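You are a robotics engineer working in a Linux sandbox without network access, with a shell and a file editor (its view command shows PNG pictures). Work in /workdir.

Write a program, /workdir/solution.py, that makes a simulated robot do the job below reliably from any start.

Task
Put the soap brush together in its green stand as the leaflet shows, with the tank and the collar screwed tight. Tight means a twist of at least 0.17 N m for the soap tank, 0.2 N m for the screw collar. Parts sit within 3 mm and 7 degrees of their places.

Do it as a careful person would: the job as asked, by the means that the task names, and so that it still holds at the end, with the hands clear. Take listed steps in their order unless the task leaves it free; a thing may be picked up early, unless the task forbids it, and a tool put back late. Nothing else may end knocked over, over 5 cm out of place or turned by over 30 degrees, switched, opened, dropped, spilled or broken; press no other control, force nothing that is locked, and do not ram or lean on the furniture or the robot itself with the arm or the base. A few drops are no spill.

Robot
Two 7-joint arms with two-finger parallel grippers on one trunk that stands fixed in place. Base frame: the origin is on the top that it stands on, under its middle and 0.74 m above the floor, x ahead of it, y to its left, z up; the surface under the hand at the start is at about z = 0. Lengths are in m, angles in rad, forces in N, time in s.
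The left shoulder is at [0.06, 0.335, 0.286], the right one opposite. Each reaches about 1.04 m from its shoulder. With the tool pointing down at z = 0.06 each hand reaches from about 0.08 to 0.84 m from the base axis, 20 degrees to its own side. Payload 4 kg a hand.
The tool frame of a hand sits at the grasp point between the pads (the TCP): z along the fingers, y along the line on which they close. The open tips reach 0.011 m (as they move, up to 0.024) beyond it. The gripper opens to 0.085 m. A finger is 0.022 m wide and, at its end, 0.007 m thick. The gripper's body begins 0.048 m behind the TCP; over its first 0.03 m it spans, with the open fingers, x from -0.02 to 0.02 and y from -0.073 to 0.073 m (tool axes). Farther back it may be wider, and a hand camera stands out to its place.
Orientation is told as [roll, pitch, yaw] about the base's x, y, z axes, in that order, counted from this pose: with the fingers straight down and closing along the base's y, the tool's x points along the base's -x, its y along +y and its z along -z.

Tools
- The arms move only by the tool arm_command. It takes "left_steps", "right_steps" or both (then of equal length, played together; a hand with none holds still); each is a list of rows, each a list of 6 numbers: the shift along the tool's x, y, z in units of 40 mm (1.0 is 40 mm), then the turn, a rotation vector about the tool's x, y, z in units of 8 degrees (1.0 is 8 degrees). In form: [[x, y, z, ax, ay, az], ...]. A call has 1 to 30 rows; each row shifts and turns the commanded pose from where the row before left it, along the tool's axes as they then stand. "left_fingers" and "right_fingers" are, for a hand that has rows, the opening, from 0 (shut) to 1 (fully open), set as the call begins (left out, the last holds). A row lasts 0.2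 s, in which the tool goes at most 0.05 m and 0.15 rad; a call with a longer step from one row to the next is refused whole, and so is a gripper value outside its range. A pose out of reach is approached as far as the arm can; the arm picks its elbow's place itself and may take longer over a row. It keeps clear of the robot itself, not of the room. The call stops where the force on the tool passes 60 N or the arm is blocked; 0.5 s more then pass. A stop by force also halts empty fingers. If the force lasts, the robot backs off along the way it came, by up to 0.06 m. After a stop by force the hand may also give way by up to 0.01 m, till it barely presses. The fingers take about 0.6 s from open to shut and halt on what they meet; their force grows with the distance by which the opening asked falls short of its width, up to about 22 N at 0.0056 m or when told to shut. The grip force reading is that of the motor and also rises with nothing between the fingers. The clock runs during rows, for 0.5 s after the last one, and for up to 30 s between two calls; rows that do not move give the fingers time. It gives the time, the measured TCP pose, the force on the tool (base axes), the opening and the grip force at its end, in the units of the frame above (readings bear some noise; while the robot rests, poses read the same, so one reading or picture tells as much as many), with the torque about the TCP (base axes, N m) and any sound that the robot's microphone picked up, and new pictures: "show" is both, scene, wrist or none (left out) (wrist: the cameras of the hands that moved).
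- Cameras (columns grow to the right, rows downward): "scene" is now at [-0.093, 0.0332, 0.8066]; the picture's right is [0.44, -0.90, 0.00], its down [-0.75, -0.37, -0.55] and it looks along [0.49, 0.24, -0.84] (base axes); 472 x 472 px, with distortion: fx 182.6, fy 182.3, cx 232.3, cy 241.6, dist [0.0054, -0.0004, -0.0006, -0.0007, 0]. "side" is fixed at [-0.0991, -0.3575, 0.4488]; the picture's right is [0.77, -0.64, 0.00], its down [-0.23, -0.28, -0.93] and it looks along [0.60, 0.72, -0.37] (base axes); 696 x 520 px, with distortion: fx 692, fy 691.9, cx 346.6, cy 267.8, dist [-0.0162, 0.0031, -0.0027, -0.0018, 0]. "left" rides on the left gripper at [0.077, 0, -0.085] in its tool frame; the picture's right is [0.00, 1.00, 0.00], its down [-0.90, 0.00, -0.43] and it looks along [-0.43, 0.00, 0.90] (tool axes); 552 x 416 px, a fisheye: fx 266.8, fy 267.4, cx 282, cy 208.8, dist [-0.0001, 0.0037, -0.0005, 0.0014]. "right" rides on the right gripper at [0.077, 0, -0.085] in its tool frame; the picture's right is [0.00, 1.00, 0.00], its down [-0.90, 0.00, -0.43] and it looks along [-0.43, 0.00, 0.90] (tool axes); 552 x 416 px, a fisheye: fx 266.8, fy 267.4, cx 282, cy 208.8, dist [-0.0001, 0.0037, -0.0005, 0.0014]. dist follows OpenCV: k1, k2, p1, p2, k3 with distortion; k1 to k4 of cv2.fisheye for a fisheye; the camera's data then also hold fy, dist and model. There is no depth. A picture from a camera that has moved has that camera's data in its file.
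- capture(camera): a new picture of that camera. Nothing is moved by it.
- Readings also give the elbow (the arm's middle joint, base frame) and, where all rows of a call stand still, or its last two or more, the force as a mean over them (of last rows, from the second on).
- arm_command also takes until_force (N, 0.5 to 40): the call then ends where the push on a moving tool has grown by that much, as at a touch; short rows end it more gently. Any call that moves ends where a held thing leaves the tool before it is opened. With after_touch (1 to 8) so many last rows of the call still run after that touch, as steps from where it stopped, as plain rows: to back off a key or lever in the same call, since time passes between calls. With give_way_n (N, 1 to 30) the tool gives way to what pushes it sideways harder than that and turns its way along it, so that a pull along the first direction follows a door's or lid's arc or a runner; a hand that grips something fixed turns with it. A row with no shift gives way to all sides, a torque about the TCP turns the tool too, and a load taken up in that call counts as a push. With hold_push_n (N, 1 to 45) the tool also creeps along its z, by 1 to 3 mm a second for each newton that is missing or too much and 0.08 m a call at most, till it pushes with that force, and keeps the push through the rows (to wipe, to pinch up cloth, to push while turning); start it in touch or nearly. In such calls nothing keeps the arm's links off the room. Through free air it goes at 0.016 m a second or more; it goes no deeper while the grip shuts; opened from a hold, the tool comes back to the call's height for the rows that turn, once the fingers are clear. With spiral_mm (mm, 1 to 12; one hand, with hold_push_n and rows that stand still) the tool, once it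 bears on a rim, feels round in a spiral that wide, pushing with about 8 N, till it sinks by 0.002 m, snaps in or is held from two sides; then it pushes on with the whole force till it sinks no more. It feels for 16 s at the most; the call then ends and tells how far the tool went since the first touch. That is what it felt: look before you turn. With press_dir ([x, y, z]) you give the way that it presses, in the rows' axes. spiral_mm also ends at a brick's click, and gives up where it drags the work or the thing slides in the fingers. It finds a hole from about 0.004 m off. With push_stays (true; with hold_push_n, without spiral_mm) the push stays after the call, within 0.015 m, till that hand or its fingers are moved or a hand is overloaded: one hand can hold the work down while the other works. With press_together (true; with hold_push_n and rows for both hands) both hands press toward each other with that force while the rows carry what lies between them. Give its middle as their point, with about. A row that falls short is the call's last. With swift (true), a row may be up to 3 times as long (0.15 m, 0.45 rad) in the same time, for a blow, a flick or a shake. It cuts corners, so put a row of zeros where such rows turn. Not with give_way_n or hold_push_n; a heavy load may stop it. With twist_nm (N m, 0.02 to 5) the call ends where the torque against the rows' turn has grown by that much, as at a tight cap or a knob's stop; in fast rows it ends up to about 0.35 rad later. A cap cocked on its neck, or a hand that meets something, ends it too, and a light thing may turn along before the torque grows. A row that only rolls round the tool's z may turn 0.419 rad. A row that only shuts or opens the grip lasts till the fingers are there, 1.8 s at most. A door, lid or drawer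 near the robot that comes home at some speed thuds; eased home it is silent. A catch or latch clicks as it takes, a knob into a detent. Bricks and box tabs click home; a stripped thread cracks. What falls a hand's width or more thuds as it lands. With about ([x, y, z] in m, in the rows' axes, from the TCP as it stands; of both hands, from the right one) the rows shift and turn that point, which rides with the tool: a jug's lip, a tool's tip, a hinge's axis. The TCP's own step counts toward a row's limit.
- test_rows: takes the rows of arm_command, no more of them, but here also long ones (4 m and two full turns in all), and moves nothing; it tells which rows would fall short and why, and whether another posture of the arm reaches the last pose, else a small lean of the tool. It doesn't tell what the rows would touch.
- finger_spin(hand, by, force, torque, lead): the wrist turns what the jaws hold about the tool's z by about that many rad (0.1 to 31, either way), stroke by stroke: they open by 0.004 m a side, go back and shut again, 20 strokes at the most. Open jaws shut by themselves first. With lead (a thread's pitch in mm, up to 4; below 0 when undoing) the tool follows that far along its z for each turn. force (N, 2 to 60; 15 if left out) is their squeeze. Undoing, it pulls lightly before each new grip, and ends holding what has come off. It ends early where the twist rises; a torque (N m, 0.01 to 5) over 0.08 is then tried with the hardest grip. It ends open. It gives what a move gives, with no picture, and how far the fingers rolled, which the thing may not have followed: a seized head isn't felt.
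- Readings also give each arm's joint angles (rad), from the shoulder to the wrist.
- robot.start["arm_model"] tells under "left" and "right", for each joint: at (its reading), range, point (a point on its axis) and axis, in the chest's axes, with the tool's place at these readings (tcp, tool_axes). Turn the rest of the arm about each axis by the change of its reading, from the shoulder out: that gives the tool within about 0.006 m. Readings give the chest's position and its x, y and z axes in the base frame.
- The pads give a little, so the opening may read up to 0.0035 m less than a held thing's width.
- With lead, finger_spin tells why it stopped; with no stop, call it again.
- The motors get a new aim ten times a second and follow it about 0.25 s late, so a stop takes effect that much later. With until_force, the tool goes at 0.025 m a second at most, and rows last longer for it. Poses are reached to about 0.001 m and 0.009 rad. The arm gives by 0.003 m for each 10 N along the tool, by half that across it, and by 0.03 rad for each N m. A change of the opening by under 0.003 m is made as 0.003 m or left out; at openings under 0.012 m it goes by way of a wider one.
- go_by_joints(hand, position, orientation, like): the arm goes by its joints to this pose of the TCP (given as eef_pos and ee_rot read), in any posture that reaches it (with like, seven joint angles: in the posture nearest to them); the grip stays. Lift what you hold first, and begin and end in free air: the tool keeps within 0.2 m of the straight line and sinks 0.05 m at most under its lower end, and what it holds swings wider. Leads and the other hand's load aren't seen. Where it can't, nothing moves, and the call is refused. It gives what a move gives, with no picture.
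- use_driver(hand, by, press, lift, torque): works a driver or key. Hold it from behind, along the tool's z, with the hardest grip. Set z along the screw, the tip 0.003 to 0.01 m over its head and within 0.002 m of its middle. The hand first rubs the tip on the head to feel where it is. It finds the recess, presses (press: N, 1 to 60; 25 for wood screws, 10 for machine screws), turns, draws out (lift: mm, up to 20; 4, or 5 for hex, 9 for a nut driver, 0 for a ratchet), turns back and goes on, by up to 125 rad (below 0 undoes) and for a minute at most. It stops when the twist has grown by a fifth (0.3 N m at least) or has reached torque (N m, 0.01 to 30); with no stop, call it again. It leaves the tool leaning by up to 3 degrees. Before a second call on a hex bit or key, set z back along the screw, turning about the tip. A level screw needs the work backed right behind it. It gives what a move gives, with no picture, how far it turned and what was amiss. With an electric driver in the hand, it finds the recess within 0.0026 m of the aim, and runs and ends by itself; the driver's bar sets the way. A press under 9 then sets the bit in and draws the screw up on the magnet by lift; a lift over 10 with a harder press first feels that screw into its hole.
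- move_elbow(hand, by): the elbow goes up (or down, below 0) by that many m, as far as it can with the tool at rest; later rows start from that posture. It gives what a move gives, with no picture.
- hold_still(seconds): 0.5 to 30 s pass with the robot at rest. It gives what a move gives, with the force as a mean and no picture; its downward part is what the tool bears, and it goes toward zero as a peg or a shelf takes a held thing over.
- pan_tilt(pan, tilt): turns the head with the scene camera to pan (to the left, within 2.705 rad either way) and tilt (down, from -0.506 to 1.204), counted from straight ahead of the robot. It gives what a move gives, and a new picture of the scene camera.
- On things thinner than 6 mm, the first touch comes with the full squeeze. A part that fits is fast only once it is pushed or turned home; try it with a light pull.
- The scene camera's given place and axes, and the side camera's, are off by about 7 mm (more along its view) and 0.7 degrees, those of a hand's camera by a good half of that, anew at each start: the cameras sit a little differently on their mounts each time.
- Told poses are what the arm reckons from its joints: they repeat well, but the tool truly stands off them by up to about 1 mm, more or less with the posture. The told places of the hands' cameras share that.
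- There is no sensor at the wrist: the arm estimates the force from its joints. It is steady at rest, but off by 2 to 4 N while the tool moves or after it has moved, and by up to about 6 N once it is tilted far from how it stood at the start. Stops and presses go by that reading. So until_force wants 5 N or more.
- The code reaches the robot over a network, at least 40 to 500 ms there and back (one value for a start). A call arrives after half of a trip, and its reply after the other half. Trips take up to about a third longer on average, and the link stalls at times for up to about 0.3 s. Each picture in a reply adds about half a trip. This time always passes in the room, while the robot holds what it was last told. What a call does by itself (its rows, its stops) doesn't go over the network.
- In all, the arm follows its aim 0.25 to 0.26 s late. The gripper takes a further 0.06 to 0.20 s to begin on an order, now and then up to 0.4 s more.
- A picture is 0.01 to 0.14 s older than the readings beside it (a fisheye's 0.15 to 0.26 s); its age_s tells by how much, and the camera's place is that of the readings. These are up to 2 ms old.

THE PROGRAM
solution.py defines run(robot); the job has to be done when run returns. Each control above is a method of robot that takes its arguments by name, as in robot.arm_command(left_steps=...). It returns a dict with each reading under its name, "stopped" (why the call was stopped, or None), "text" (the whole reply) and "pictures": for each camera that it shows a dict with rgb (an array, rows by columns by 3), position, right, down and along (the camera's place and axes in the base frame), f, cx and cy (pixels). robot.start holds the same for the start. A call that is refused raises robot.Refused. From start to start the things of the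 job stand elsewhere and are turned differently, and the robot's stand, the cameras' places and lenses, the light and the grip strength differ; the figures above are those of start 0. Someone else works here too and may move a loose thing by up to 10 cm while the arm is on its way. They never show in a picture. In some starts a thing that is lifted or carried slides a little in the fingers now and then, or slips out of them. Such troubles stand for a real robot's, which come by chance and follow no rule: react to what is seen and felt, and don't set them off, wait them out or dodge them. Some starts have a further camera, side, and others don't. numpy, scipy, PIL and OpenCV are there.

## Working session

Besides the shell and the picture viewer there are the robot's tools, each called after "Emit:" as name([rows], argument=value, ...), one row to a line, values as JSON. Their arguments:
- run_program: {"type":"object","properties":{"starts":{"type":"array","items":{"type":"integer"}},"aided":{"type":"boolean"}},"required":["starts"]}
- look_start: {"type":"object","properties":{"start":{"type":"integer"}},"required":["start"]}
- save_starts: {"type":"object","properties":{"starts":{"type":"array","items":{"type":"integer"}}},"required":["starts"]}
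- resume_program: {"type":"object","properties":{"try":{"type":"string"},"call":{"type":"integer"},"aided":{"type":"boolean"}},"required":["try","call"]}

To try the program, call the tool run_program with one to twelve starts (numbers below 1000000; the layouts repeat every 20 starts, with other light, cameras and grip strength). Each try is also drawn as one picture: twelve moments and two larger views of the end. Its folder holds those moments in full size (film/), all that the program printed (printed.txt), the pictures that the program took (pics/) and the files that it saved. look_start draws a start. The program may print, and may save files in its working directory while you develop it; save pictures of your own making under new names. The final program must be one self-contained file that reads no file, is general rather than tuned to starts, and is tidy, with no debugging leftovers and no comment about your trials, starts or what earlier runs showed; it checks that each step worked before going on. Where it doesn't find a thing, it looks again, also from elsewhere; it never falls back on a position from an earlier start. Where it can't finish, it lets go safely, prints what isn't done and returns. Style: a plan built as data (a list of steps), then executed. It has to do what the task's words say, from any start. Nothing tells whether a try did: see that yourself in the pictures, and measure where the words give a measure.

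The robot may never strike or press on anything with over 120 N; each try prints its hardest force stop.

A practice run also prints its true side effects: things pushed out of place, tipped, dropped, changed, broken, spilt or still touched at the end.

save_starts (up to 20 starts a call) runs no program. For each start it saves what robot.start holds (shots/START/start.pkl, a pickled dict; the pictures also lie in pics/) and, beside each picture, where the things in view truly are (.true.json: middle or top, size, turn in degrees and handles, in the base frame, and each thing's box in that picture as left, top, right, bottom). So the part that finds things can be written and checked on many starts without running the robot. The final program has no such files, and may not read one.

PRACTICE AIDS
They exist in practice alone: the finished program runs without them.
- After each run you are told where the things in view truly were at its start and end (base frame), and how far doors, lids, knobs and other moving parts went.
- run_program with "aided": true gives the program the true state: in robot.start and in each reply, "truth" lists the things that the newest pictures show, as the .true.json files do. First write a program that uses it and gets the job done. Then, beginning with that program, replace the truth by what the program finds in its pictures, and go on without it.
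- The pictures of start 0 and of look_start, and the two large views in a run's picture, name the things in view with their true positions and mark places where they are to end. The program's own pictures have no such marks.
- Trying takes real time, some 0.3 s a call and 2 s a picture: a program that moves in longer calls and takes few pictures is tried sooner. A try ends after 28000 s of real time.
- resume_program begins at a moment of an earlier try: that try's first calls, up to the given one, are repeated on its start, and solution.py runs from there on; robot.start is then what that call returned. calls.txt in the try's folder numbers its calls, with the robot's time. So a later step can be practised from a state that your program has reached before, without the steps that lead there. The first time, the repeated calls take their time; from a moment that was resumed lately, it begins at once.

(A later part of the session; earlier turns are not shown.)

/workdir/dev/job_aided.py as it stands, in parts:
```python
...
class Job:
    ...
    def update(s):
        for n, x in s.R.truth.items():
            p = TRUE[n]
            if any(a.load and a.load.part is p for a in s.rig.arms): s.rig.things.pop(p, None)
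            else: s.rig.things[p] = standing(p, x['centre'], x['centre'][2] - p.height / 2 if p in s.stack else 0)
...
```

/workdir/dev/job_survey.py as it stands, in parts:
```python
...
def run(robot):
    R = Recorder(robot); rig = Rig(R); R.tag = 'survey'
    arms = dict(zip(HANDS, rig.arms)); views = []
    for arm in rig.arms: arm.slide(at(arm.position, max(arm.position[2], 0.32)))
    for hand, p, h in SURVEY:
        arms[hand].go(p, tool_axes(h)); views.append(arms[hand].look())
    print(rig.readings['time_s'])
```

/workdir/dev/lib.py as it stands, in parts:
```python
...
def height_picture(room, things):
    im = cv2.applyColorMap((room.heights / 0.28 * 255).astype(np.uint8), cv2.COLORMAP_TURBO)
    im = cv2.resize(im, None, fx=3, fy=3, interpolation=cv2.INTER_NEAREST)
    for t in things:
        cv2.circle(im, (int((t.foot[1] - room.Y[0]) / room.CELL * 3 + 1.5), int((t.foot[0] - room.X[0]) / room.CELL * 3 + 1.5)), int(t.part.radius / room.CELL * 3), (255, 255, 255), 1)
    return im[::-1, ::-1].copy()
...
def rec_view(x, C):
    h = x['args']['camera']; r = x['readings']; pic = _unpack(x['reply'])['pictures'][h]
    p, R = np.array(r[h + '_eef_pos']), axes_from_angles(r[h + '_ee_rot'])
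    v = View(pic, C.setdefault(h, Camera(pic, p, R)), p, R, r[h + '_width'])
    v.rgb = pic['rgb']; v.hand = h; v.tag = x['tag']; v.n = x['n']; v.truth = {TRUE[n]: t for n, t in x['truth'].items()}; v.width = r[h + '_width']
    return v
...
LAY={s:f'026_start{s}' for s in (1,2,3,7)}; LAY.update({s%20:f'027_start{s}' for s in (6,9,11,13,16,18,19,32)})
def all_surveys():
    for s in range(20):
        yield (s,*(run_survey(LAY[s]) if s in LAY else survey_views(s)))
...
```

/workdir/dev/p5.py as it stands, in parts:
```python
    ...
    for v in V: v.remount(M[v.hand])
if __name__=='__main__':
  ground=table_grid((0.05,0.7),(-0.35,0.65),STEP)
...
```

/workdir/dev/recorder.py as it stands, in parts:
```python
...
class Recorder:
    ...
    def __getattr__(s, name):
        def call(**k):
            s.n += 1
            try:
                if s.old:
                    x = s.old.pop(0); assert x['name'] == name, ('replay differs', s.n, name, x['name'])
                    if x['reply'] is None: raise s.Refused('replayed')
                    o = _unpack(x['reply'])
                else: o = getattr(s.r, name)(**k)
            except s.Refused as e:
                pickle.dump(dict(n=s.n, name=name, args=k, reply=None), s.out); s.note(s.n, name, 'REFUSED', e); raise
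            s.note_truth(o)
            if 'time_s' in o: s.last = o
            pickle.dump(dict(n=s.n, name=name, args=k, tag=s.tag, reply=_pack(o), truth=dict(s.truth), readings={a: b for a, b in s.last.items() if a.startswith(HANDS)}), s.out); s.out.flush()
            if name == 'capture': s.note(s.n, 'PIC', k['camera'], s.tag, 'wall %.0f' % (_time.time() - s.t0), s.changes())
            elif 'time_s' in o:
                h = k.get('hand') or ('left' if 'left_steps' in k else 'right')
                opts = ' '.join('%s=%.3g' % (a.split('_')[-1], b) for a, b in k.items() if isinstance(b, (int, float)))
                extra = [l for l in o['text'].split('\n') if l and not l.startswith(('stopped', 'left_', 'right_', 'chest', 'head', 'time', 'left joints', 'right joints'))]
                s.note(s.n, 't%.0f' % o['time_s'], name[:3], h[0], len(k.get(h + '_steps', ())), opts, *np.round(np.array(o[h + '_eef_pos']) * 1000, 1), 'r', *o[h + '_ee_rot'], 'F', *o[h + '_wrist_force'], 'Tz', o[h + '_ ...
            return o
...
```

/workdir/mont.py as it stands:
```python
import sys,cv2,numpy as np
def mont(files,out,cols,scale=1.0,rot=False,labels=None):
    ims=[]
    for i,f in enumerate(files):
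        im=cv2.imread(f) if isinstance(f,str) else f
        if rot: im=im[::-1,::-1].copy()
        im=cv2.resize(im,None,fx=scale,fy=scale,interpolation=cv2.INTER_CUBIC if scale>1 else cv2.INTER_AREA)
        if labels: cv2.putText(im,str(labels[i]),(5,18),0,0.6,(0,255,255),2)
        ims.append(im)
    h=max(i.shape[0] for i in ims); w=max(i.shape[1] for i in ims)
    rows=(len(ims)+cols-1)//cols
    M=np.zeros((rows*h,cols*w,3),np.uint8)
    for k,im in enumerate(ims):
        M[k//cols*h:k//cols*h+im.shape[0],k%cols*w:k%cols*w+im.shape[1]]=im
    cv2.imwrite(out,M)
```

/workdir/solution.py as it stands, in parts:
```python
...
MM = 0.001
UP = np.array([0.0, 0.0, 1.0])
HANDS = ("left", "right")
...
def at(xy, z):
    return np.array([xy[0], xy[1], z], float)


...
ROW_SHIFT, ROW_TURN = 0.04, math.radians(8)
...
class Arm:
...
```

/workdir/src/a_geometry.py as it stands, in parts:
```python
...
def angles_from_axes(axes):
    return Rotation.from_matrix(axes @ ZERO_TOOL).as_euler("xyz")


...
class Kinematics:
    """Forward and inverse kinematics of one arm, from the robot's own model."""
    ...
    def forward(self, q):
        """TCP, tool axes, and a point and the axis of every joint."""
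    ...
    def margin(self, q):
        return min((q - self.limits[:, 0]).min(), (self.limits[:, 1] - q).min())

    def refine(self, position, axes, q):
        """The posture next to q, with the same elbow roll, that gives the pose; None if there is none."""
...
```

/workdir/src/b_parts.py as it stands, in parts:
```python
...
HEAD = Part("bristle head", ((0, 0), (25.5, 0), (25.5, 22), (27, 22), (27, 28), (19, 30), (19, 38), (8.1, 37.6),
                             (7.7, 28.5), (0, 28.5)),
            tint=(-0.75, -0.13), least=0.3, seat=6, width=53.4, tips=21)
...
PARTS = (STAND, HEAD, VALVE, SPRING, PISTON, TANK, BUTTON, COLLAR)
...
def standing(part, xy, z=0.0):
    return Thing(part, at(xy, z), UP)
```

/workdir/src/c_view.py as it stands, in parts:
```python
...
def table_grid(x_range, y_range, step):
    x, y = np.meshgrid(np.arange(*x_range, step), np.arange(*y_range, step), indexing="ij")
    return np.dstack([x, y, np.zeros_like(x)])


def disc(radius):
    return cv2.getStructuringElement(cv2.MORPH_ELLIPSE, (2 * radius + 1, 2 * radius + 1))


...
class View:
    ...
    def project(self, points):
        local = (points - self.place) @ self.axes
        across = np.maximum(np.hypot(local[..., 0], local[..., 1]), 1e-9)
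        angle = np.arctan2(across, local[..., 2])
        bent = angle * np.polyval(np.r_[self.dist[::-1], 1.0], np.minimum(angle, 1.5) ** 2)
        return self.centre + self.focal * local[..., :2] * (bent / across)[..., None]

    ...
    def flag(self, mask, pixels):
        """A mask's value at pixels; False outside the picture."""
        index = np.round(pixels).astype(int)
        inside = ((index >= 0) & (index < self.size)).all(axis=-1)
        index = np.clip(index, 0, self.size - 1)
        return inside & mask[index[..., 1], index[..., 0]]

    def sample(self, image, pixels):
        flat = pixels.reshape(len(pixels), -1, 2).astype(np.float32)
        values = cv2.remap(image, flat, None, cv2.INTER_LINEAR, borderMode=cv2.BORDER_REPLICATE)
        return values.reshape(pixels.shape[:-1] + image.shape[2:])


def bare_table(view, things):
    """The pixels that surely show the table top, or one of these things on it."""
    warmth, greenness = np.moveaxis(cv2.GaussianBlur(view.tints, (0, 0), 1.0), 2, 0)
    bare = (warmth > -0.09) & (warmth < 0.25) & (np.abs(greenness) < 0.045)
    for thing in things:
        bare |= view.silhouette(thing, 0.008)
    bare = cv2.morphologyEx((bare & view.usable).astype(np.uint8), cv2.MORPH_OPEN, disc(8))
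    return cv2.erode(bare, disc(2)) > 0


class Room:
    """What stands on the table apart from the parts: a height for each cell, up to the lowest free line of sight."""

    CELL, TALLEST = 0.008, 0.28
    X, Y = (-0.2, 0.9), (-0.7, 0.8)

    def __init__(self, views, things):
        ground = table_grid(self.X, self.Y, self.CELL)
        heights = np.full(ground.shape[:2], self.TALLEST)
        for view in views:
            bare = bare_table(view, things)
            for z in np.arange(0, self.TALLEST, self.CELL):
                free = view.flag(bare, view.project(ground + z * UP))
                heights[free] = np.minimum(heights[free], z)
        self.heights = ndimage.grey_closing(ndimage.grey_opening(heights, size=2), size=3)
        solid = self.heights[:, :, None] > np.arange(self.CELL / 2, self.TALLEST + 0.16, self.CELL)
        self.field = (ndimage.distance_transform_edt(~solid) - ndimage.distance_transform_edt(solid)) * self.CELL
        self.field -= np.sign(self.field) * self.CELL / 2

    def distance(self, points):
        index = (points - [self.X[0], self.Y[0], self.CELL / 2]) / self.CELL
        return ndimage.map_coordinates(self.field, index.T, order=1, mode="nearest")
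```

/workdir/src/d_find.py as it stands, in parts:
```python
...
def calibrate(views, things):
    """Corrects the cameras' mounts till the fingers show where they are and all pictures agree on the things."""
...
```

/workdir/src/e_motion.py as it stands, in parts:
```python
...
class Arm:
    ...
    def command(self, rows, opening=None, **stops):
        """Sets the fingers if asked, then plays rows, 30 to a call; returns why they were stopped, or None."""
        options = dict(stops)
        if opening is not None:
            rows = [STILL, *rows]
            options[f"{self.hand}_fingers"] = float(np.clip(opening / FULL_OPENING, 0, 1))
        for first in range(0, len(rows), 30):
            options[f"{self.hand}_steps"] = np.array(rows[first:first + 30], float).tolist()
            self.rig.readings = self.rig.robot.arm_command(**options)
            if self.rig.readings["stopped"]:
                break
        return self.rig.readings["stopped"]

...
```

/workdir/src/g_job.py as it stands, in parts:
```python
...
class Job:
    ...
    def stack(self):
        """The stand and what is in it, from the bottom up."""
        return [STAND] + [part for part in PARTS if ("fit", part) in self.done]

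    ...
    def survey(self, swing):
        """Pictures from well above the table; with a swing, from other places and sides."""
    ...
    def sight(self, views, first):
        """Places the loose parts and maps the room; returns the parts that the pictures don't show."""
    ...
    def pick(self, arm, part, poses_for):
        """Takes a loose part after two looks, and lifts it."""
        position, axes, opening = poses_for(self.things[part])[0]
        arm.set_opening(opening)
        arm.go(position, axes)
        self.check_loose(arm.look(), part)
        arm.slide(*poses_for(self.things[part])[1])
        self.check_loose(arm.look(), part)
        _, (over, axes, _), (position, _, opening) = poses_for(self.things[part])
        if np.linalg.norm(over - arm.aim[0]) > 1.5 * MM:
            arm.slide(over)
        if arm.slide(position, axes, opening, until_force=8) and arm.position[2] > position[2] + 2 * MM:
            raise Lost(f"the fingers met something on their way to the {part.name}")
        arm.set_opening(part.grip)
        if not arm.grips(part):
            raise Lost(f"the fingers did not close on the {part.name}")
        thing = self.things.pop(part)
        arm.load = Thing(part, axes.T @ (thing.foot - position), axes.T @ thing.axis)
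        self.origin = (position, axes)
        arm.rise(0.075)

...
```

View /workdir/m.png

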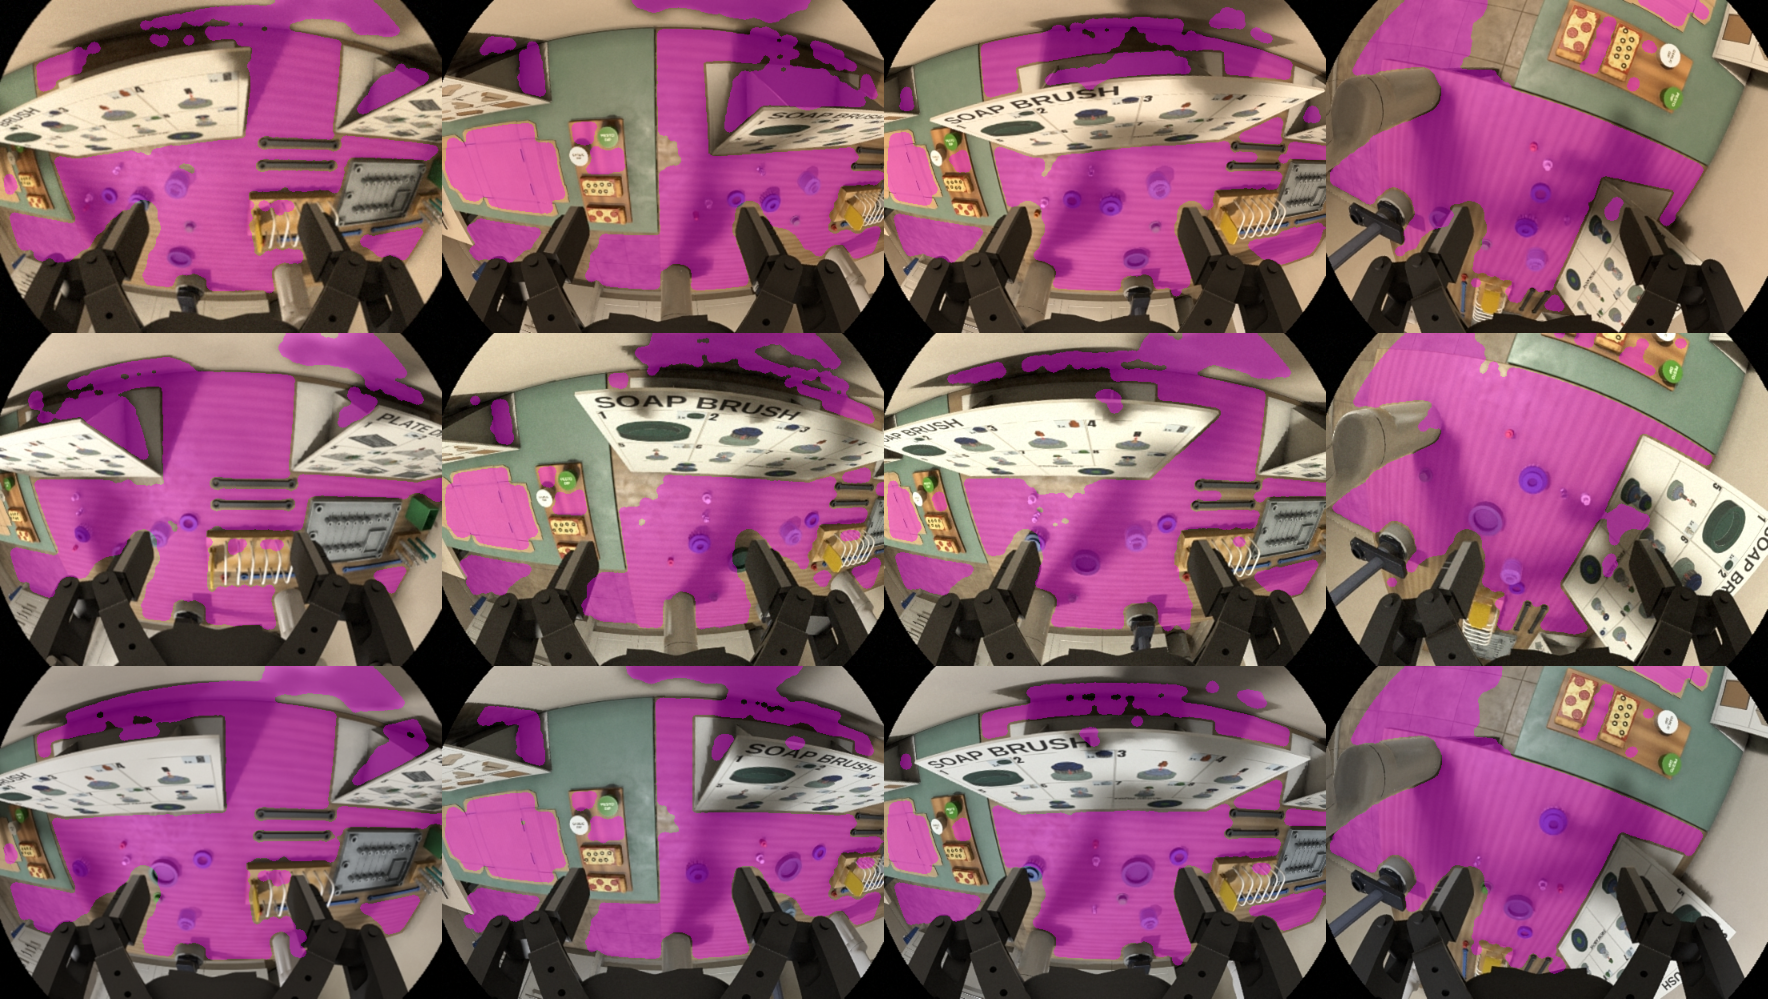

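```bash
cd /workdir && python - <<'E'
def sub(f,a,b):
    s=open(f).read(); assert a in s,(f,a); open(f,'w').write(s.replace(a,b))
sub('src/c_view.py','''    return cv2.erode(bare, disc(2)) > 0
''','''    patches, _ = ndimage.label(cv2.erode(bare, disc(2)))
    return (patches > 0) & (np.bincount(patches.ravel()) > 3000)[patches]
''')
sub('src/c_view.py','''a height for each cell, up to the lowest free line of sight."""''','''for each cell, the height at which two pictures see past it."""''')
sub('src/c_view.py','''        heights = np.full(ground.shape[:2], self.TALLEST)
        for view in views:
            bare = bare_table(view, things)
            for z in np.arange(0, self.TALLEST, self.CELL):
                free = view.flag(bare, view.project(ground + z * UP))
                heights[free] = np.minimum(heights[free], z)
        self.heights = ndimage.grey_closing(ndimage.grey_opening(heights, size=2), size=3)
''','''        heights = np.full((len(views), *ground.shape[:2]), self.TALLEST)
        for view, lowest in zip(views, heights):
            bare = bare_table(view, things)
            for z in np.arange(0, self.TALLEST, self.CELL)[::-1]:
                lowest[view.flag(bare, view.project(ground + z * UP))] = z
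        self.heights = ndimage.grey_closing(ndimage.grey_opening(np.sort(heights, axis=0)[1], size=2), size=3)
''')
E
cat > /tmp/t.py <<'E'
exec(open('/workdir/dev/lib.py').read())
ims=[];out={}
for s,V,T in all_surveys():
    calibrate(V,[]); room=Room(V,T.values())
    ims.append(height_picture(room,T.values())[30:370,60:500]); out[s]=(room.heights,room.field.astype(np.float16),[at(T[p].foot,0) for p in PARTS])
mont(ims,'/workdir/m.png',4,labels=list(range(20))); pickle.dump(out,open('/workdir/dev/rooms.pkl','wb'))
E
python /tmp/t.py
```

```text
(no output)
```

View /workdir/m.png

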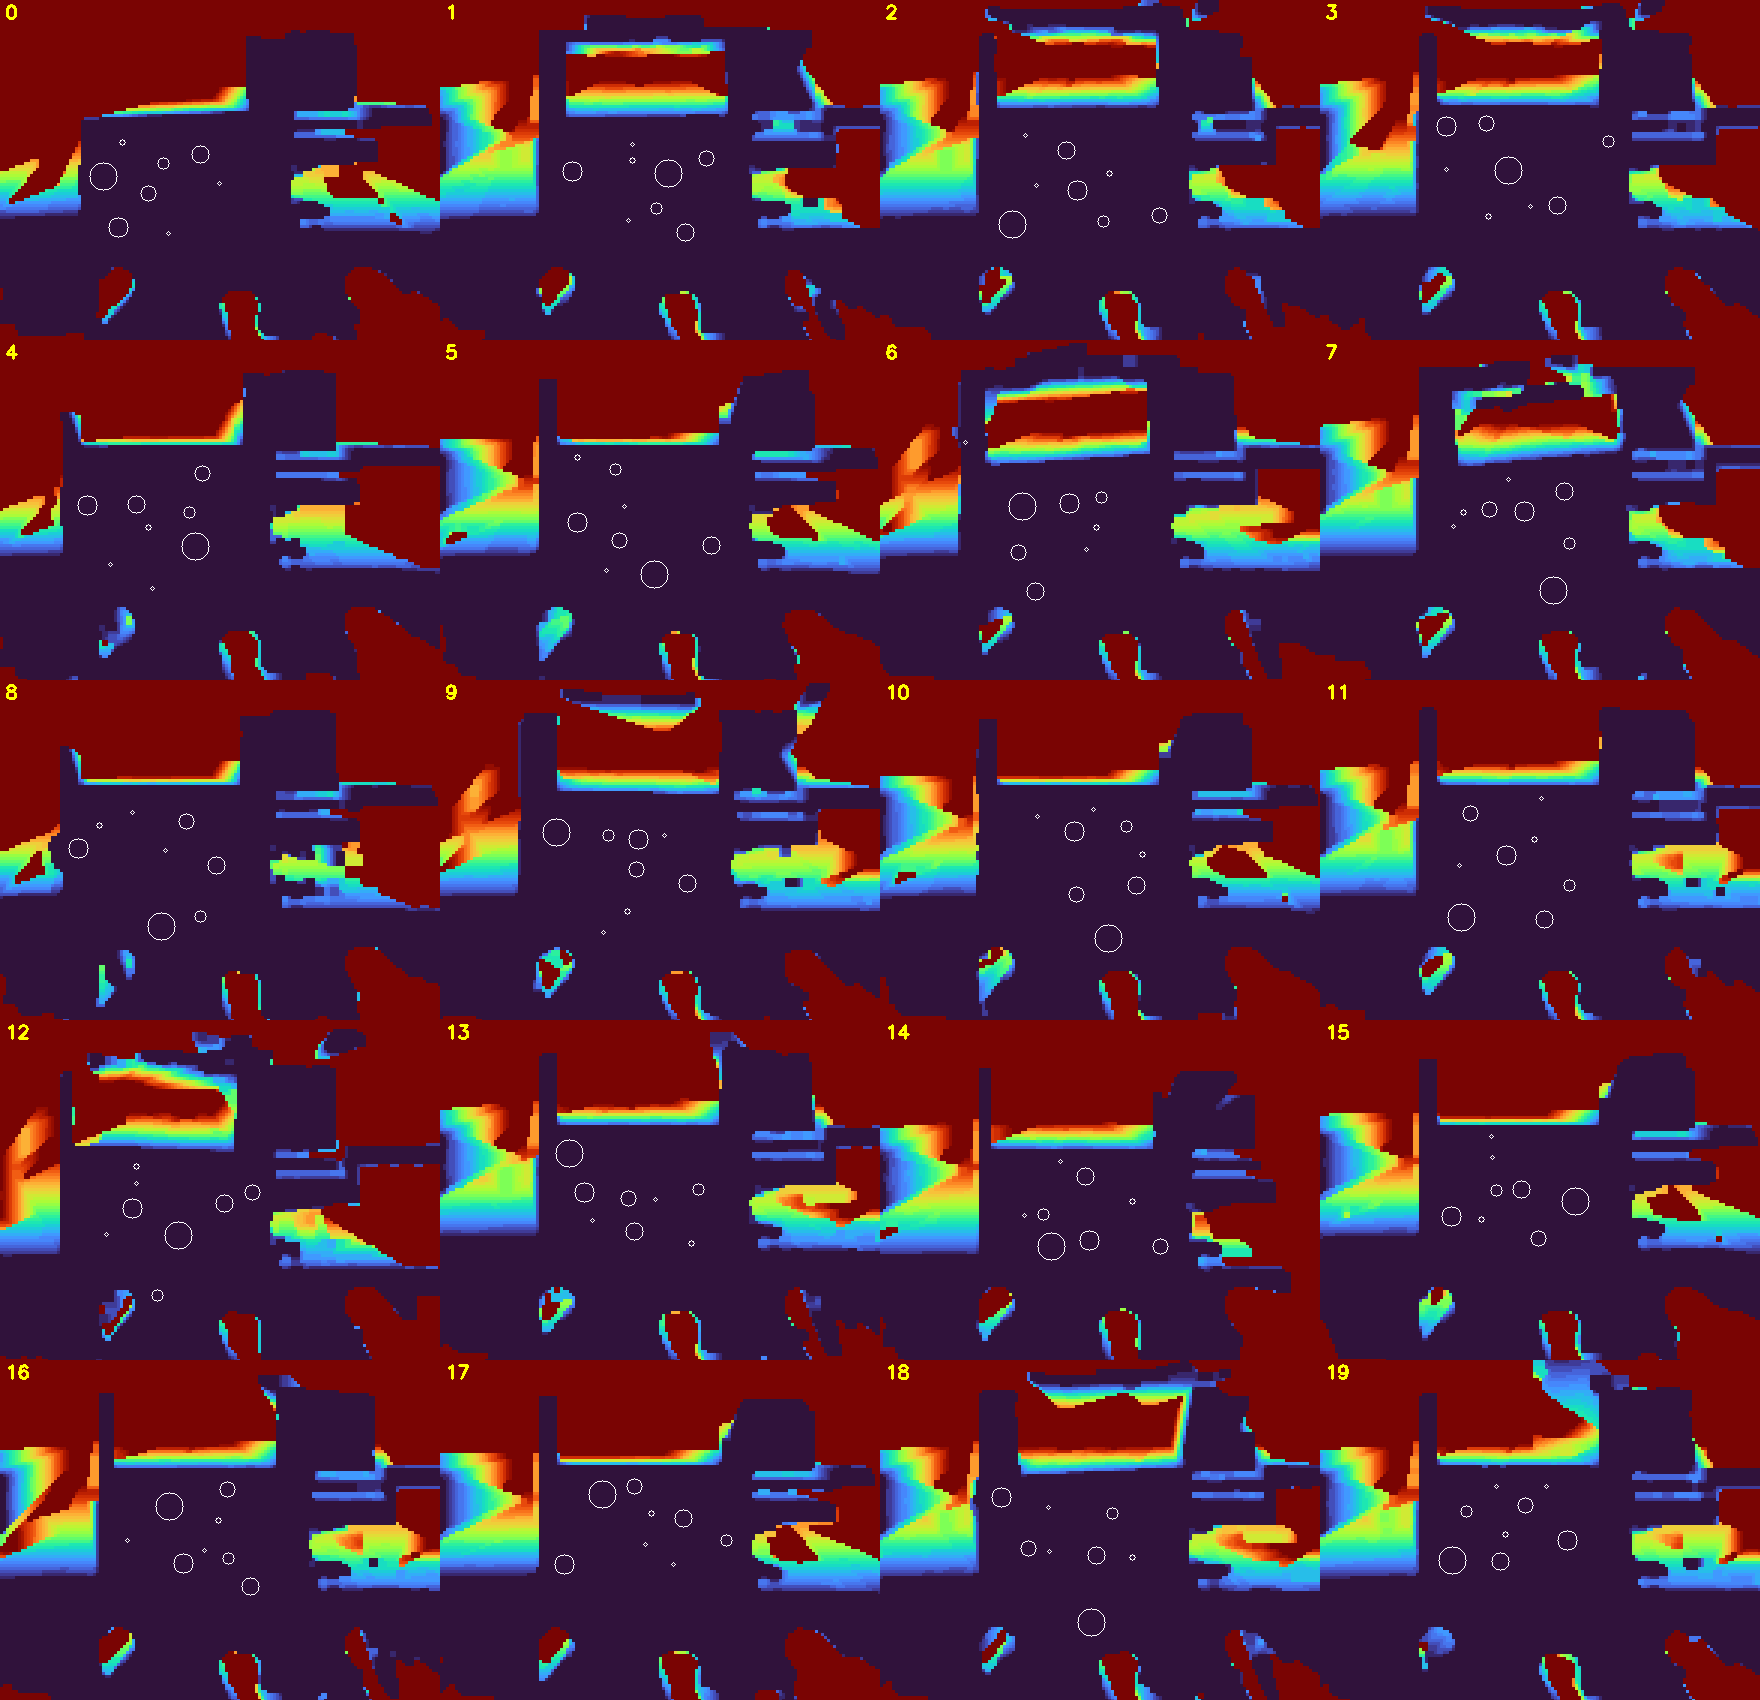

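```bash
cd /workdir && ls shots | head -30 | tr '\n' ' '; cat > /tmp/t.py <<'E'
exec(open('/workdir/dev/lib.py').read().replace("open(f).read()","open(f).read().replace('np.sort(heights, axis=0)[1]','heights.min(axis=0)')"))
ims=[];out={}
for s,V,T in all_surveys():
    calibrate(V,[]); room=Room(V,T.values())
    ims.append(height_picture(room,T.values())[30:370,60:500]); out[s]=(room.heights,room.field.astype(np.float16),[at(T[p].foot,0) for p in PARTS])
mont(ims,'/workdir/m.png',4,labels=list(range(20))); pickle.dump(out,open('/workdir/dev/rooms_min.pkl','wb'))
E
python /tmp/t.py &
cat > dev/mock.py <<'E'
exec(open('/workdir/dev/lib.py').read())
class Mock:
    class Refused(Exception): pass
    def __init__(s, layout):
        s.start = pickle.load(open(f'/workdir/shots/{layout}/start.pkl','rb'))
        s.K = {h: Kinematics(s.start, h) for h in HANDS}; s.q = {h: np.array(s.start[h+'_joint angles']) for h in HANDS}
        s.w = {h: 0.085 for h in HANDS}; s.cmd = {h: s.K[h].forward(s.q[h])[:2] for h in HANDS}; s.t = 0; s.grab = 0; s.calls = 0; s.pics = 0
    def reply(s):
        o = {'stopped': None, 'time_s': s.t}; s.t += 0.3; s.calls += 1
        for h in HANDS:
            p, R = s.K[h].forward(s.q[h])[:2]
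            o.update({h+'_eef_pos': p, h+'_ee_rot': angles_from_axes(R), h+'_joint angles': s.q[h], h+'_width': s.w[h], h+'_torque': np.zeros(3), h+'_wrist_force': np.zeros(3)})
        return o
    def go_by_joints(s, hand, position, orientation, like):
        d = np.abs(np.array(like) - s.q[hand]); s.t += 1.4 + 2.2 * d.max()
        s.q[hand] = np.array(like); s.cmd[hand] = s.K[hand].forward(s.q[hand])[:2]; return s.reply()
    def arm_command(s, **k):
        h = 'left' if 'left_steps' in k else 'right'; p, R = s.cmd[h]
        if h + '_fingers' in k:
            w = k[h + '_fingers'] * 0.085; s.t += 0.6
            s.w[h] = (HEAD if R[2, 2] > -0.5 and s.grab.thread else s.grab).width * MM if w < 0.019 else w
        for r in np.array(k[h + '_steps']):
            assert np.linalg.norm(r[:3]) * 0.04 <= 0.05 and np.linalg.norm(r[3:]) * ROW_TURN <= 0.15, r
            p = p + R @ r[:3] * 0.04; R = R @ Rotation.from_rotvec(r[3:] * ROW_TURN).as_matrix()
            s.t += max(0.2, np.linalg.norm(r[:3]) * 0.04 / 0.025 if 'until_force' in k else 0)
            q = s.K[h].refine(p, R, s.q[h])
            if q is not None and s.K[h].margin(q) > 0: s.q[h] = q
        s.t += 0.5; s.cmd[h] = p, R; return s.reply()
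    def hold_still(s, seconds): s.t += seconds; return s.reply()
def mock_run(layout, rooms, edit=None, verbose=True):
    global choose_grasp, choose_hold
    M = Mock(layout); heights, field, feet = rooms[layout]; notes = []
    def look(arm): M.pics += 1; M.t += 0.5
    def find(job, _):
        job.survey(0.0); job.rig.room = Room.__new__(Room); job.rig.room.field = field.astype(np.float32)
        job.things.update({p: standing(p, f) for p, f in zip(PARTS, feet) if p not in job.stack[1:]})
        if edit: edit(job)
    Arm.look = look; Job.find = find; Job.locate_stack = lambda *a: None; Job.check_loose = lambda *a: None; Job.check_load = lambda *a: None
    Job.shows_seated = lambda *a: True; Job.feels = lambda job, *a: job.turned[M.grab] > 12.4
    g0, h0, r0 = choose_grasp, choose_hold, Arm.route
    def g(rig, thing, *a): M.grab = thing.part; x = g0(rig, thing, *a); notes.append('%s%s%.0f' % (x.arm.hand[0], '' if not x.tilt else '(%.2f)' % x.tilt, x.merit * 1000)); return x
    def h(rig, part, *a): x = h0(rig, part, *a); notes.append('HOLD-%s%.0f/q5=%.1f' % (x.holder.hand[0], x.merit * 1000, x.holder_posture[4])); return x
    def r(arm, goal):
        st = r0(arm, goal)
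        if len(st) > 4: notes.append('tuck')
        return st
    choose_grasp, choose_hold, Arm.route = g, h, r
    t0 = time.time()
    try: run(M)
    finally: choose_grasp, choose_hold, Arm.route = g0, h0, r0
    print(layout, 't=%.0f' % M.t, 'calls', M.calls, 'pics', M.pics, 'cpu %.0f' % (time.time() - t0), *notes)
if __name__ == '__main__':
    rooms = pickle.load(open(sys.argv[1], 'rb'))
    for l in map(int, sys.argv[2:]): mock_run(l, rooms)
E
export OMP_NUM_THREADS=1 OPENBLAS_NUM_THREADS=1; python dev/mock.py dev/rooms.pkl 1 2 3; wait
```

```text
0 1 10 11 12 13 14 15 16 17 18 19 2 3 4 5 6 7 8 9 The brush is put together and screwed tight.
1 t=545 calls 217 pics 44 cpu 4 l17 l16 l17 l18 l18 HOLD-l26/q5=0.8 l16 l17 HOLD-l32/q5=0.8
Setback: the left arm has no clear way.
Setback: the left arm has no clear way.
Setback: the left arm has no clear way.
Setback: the left arm has no clear way.
Setback: the left arm has no clear way.
Setback: the hands have no room to hold and turn the brush.
Setback: the hands have no room to hold and turn the brush.
Not done: screw the soap tank, fit the pump button, fit the screw collar, screw the screw collar.
2 t=222 calls 88 pics 30 cpu 6 r15 r18 r17 r18 r18 HOLD-l8/q5=-2.8 HOLD-l-1/q5=-3.0 HOLD-l-2/q5=-2.8 HOLD-l-11/q5=-3.0 HOLD-l-12/q5=-2.8
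The brush is put together and screwed tight.
3 t=581 calls 231 pics 44 cpu 4 l17 l17 l17 r16 r18 HOLD-r30/q5=-0.6 r18 r17 HOLD-r30/q5=-0.6
```

View /workdir/m.png

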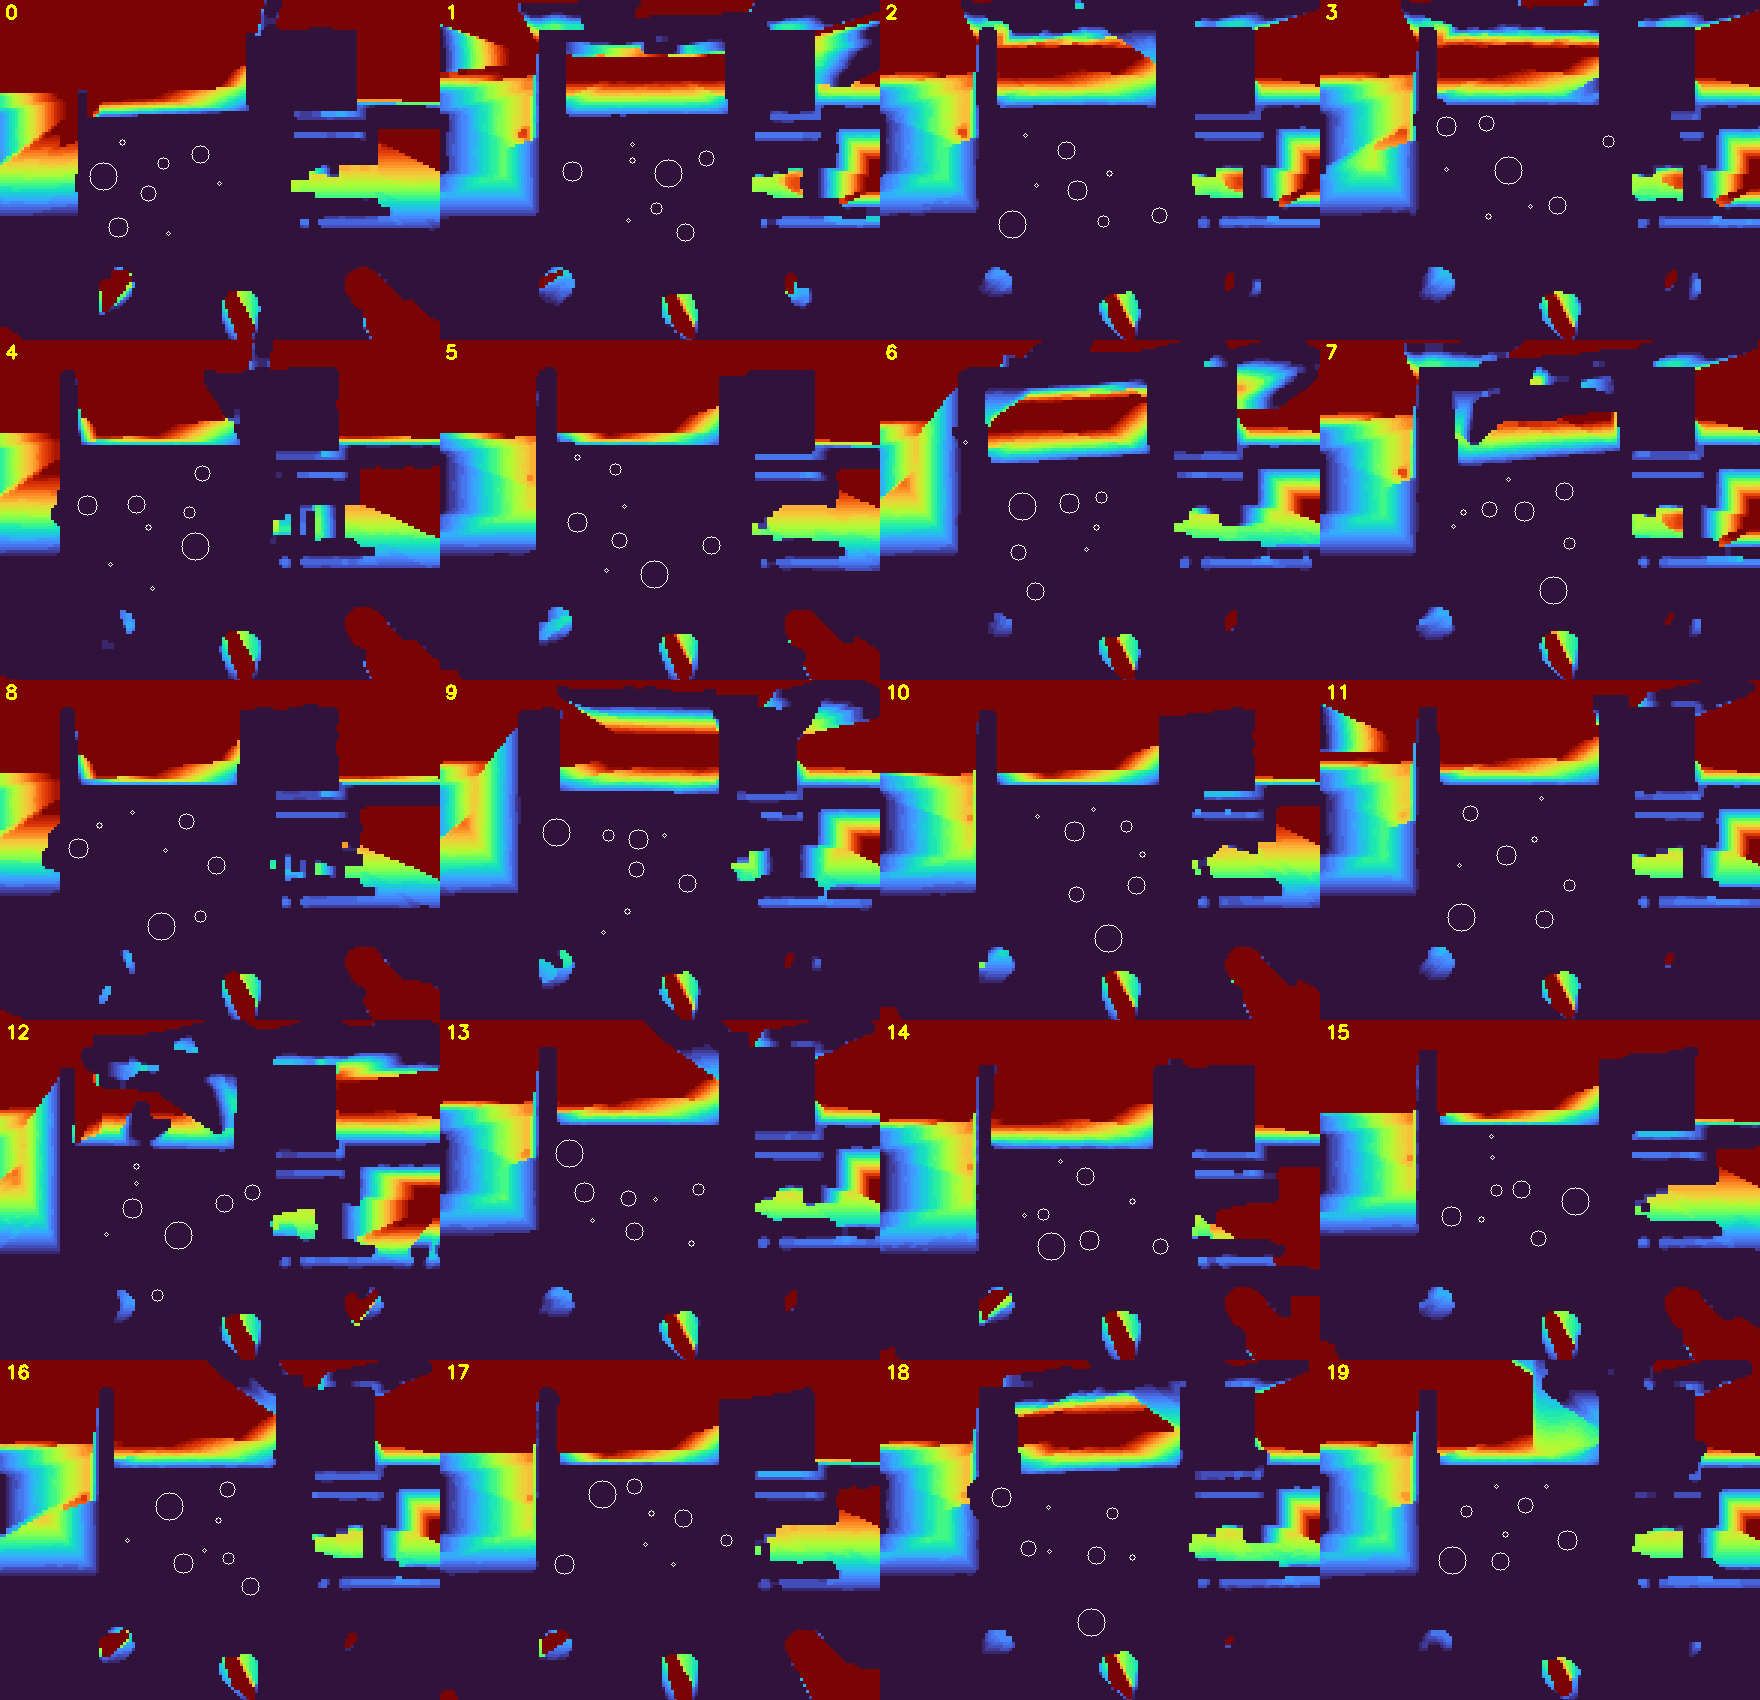

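```bash
cd /workdir && cat > /tmp/t.py <<'E'
exec(open('/workdir/dev/lib.py').read())
for s,V,T in all_surveys():
    if s not in LAY: continue
    row=[]
    for v in V:
        px=v.project(table_grid((0.25,0.6),(0.445,0.475),0.01)+np.array([0,0.04*(s in(6,9,12)),0])); ok=v.flag(v.usable,px)
        if ok.sum()>20: t=v.sample(cv2.GaussianBlur(v.tints,(0,0),1.0),px)[ok]; row.append(t)
    t=np.vstack(row); print(s,np.percentile(t[:,0],[10,30,50,70,90]).round(2),np.percentile(t[:,1],[10,30,50,70,90]).round(2))
E
python /tmp/t.py
```

```text
1 [-0.45 -0.38 -0.18  0.01  0.25] [-0.02  0.01  0.05  0.07  0.08]
2 [-0.44 -0.34 -0.09  0.09  0.29] [-0.02  0.01  0.04  0.05  0.08]
3 [-0.41 -0.32 -0.03  0.11  0.28] [-0.02  0.    0.04  0.06  0.08]
6 [-0.48 -0.44 -0.4  -0.28 -0.01] [0.01 0.05 0.06 0.07 0.08]
7 [-0.47 -0.39 -0.25 -0.01  0.22] [-0.02  0.02  0.04  0.06  0.08]
9 [-0.46 -0.42 -0.35 -0.18  0.18] [0.01 0.05 0.07 0.08 0.09]
11 [-0.4  -0.24 -0.04  0.16  0.3 ] [-0.02  0.    0.04  0.06  0.08]
12 [-0.44 -0.41 -0.39 -0.35 -0.21] [-0.    0.06  0.07  0.07  0.08]
13 [-0.44 -0.3  -0.06  0.08  0.27] [-0.02  0.    0.03  0.06  0.08]
16 [-0.43 -0.34 -0.1   0.06  0.26] [-0.02  0.01  0.04  0.06  0.08]
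18 [-0.45 -0.37 -0.16  0.05  0.27] [-0.02  0.01  0.05  0.06  0.08]
19 [-0.43 -0.3  -0.04  0.14  0.32] [-0.02  0.01  0.03  0.06  0.08]
```

```bash
cd /workdir && python - <<'E'
def sub(f,a,b):
    s=open(f).read(); assert a in s,(f,a); open(f,'w').write(s.replace(a,b))
sub('src/c_view.py','''    for thing in things:
        bare |=''','''    bare |= (warmth > -0.58) & (warmth < 0) & (greenness > 0.012 - 0.06 * warmth) & (greenness < 0.12)
    for thing in things:
        bare |=''')
sub('src/c_view.py','''surely show the table top, or one of these things on it."""''','''surely show the wooden top, a green mat, or one of these things on them."""''')
E
cat > dev/p17.py <<'E'
exec(open('/workdir/dev/lib.py').read())
ims=[];out={}
for s,V,T in all_surveys():
    calibrate(V,[]); room=Room(V,T.values())
    if s in LAY: ims.append(height_picture(room,T.values())[30:370,20:500])
    out[s]=(room.heights,room.field.astype(np.float16),[at(T[p].foot,0) for p in PARTS])
mont(ims,'/workdir/m.png',4,labels=sorted(LAY)); pickle.dump(out,open('/workdir/dev/rooms.pkl','wb'))
E
python dev/p17.py
```

```text
(no output)
```

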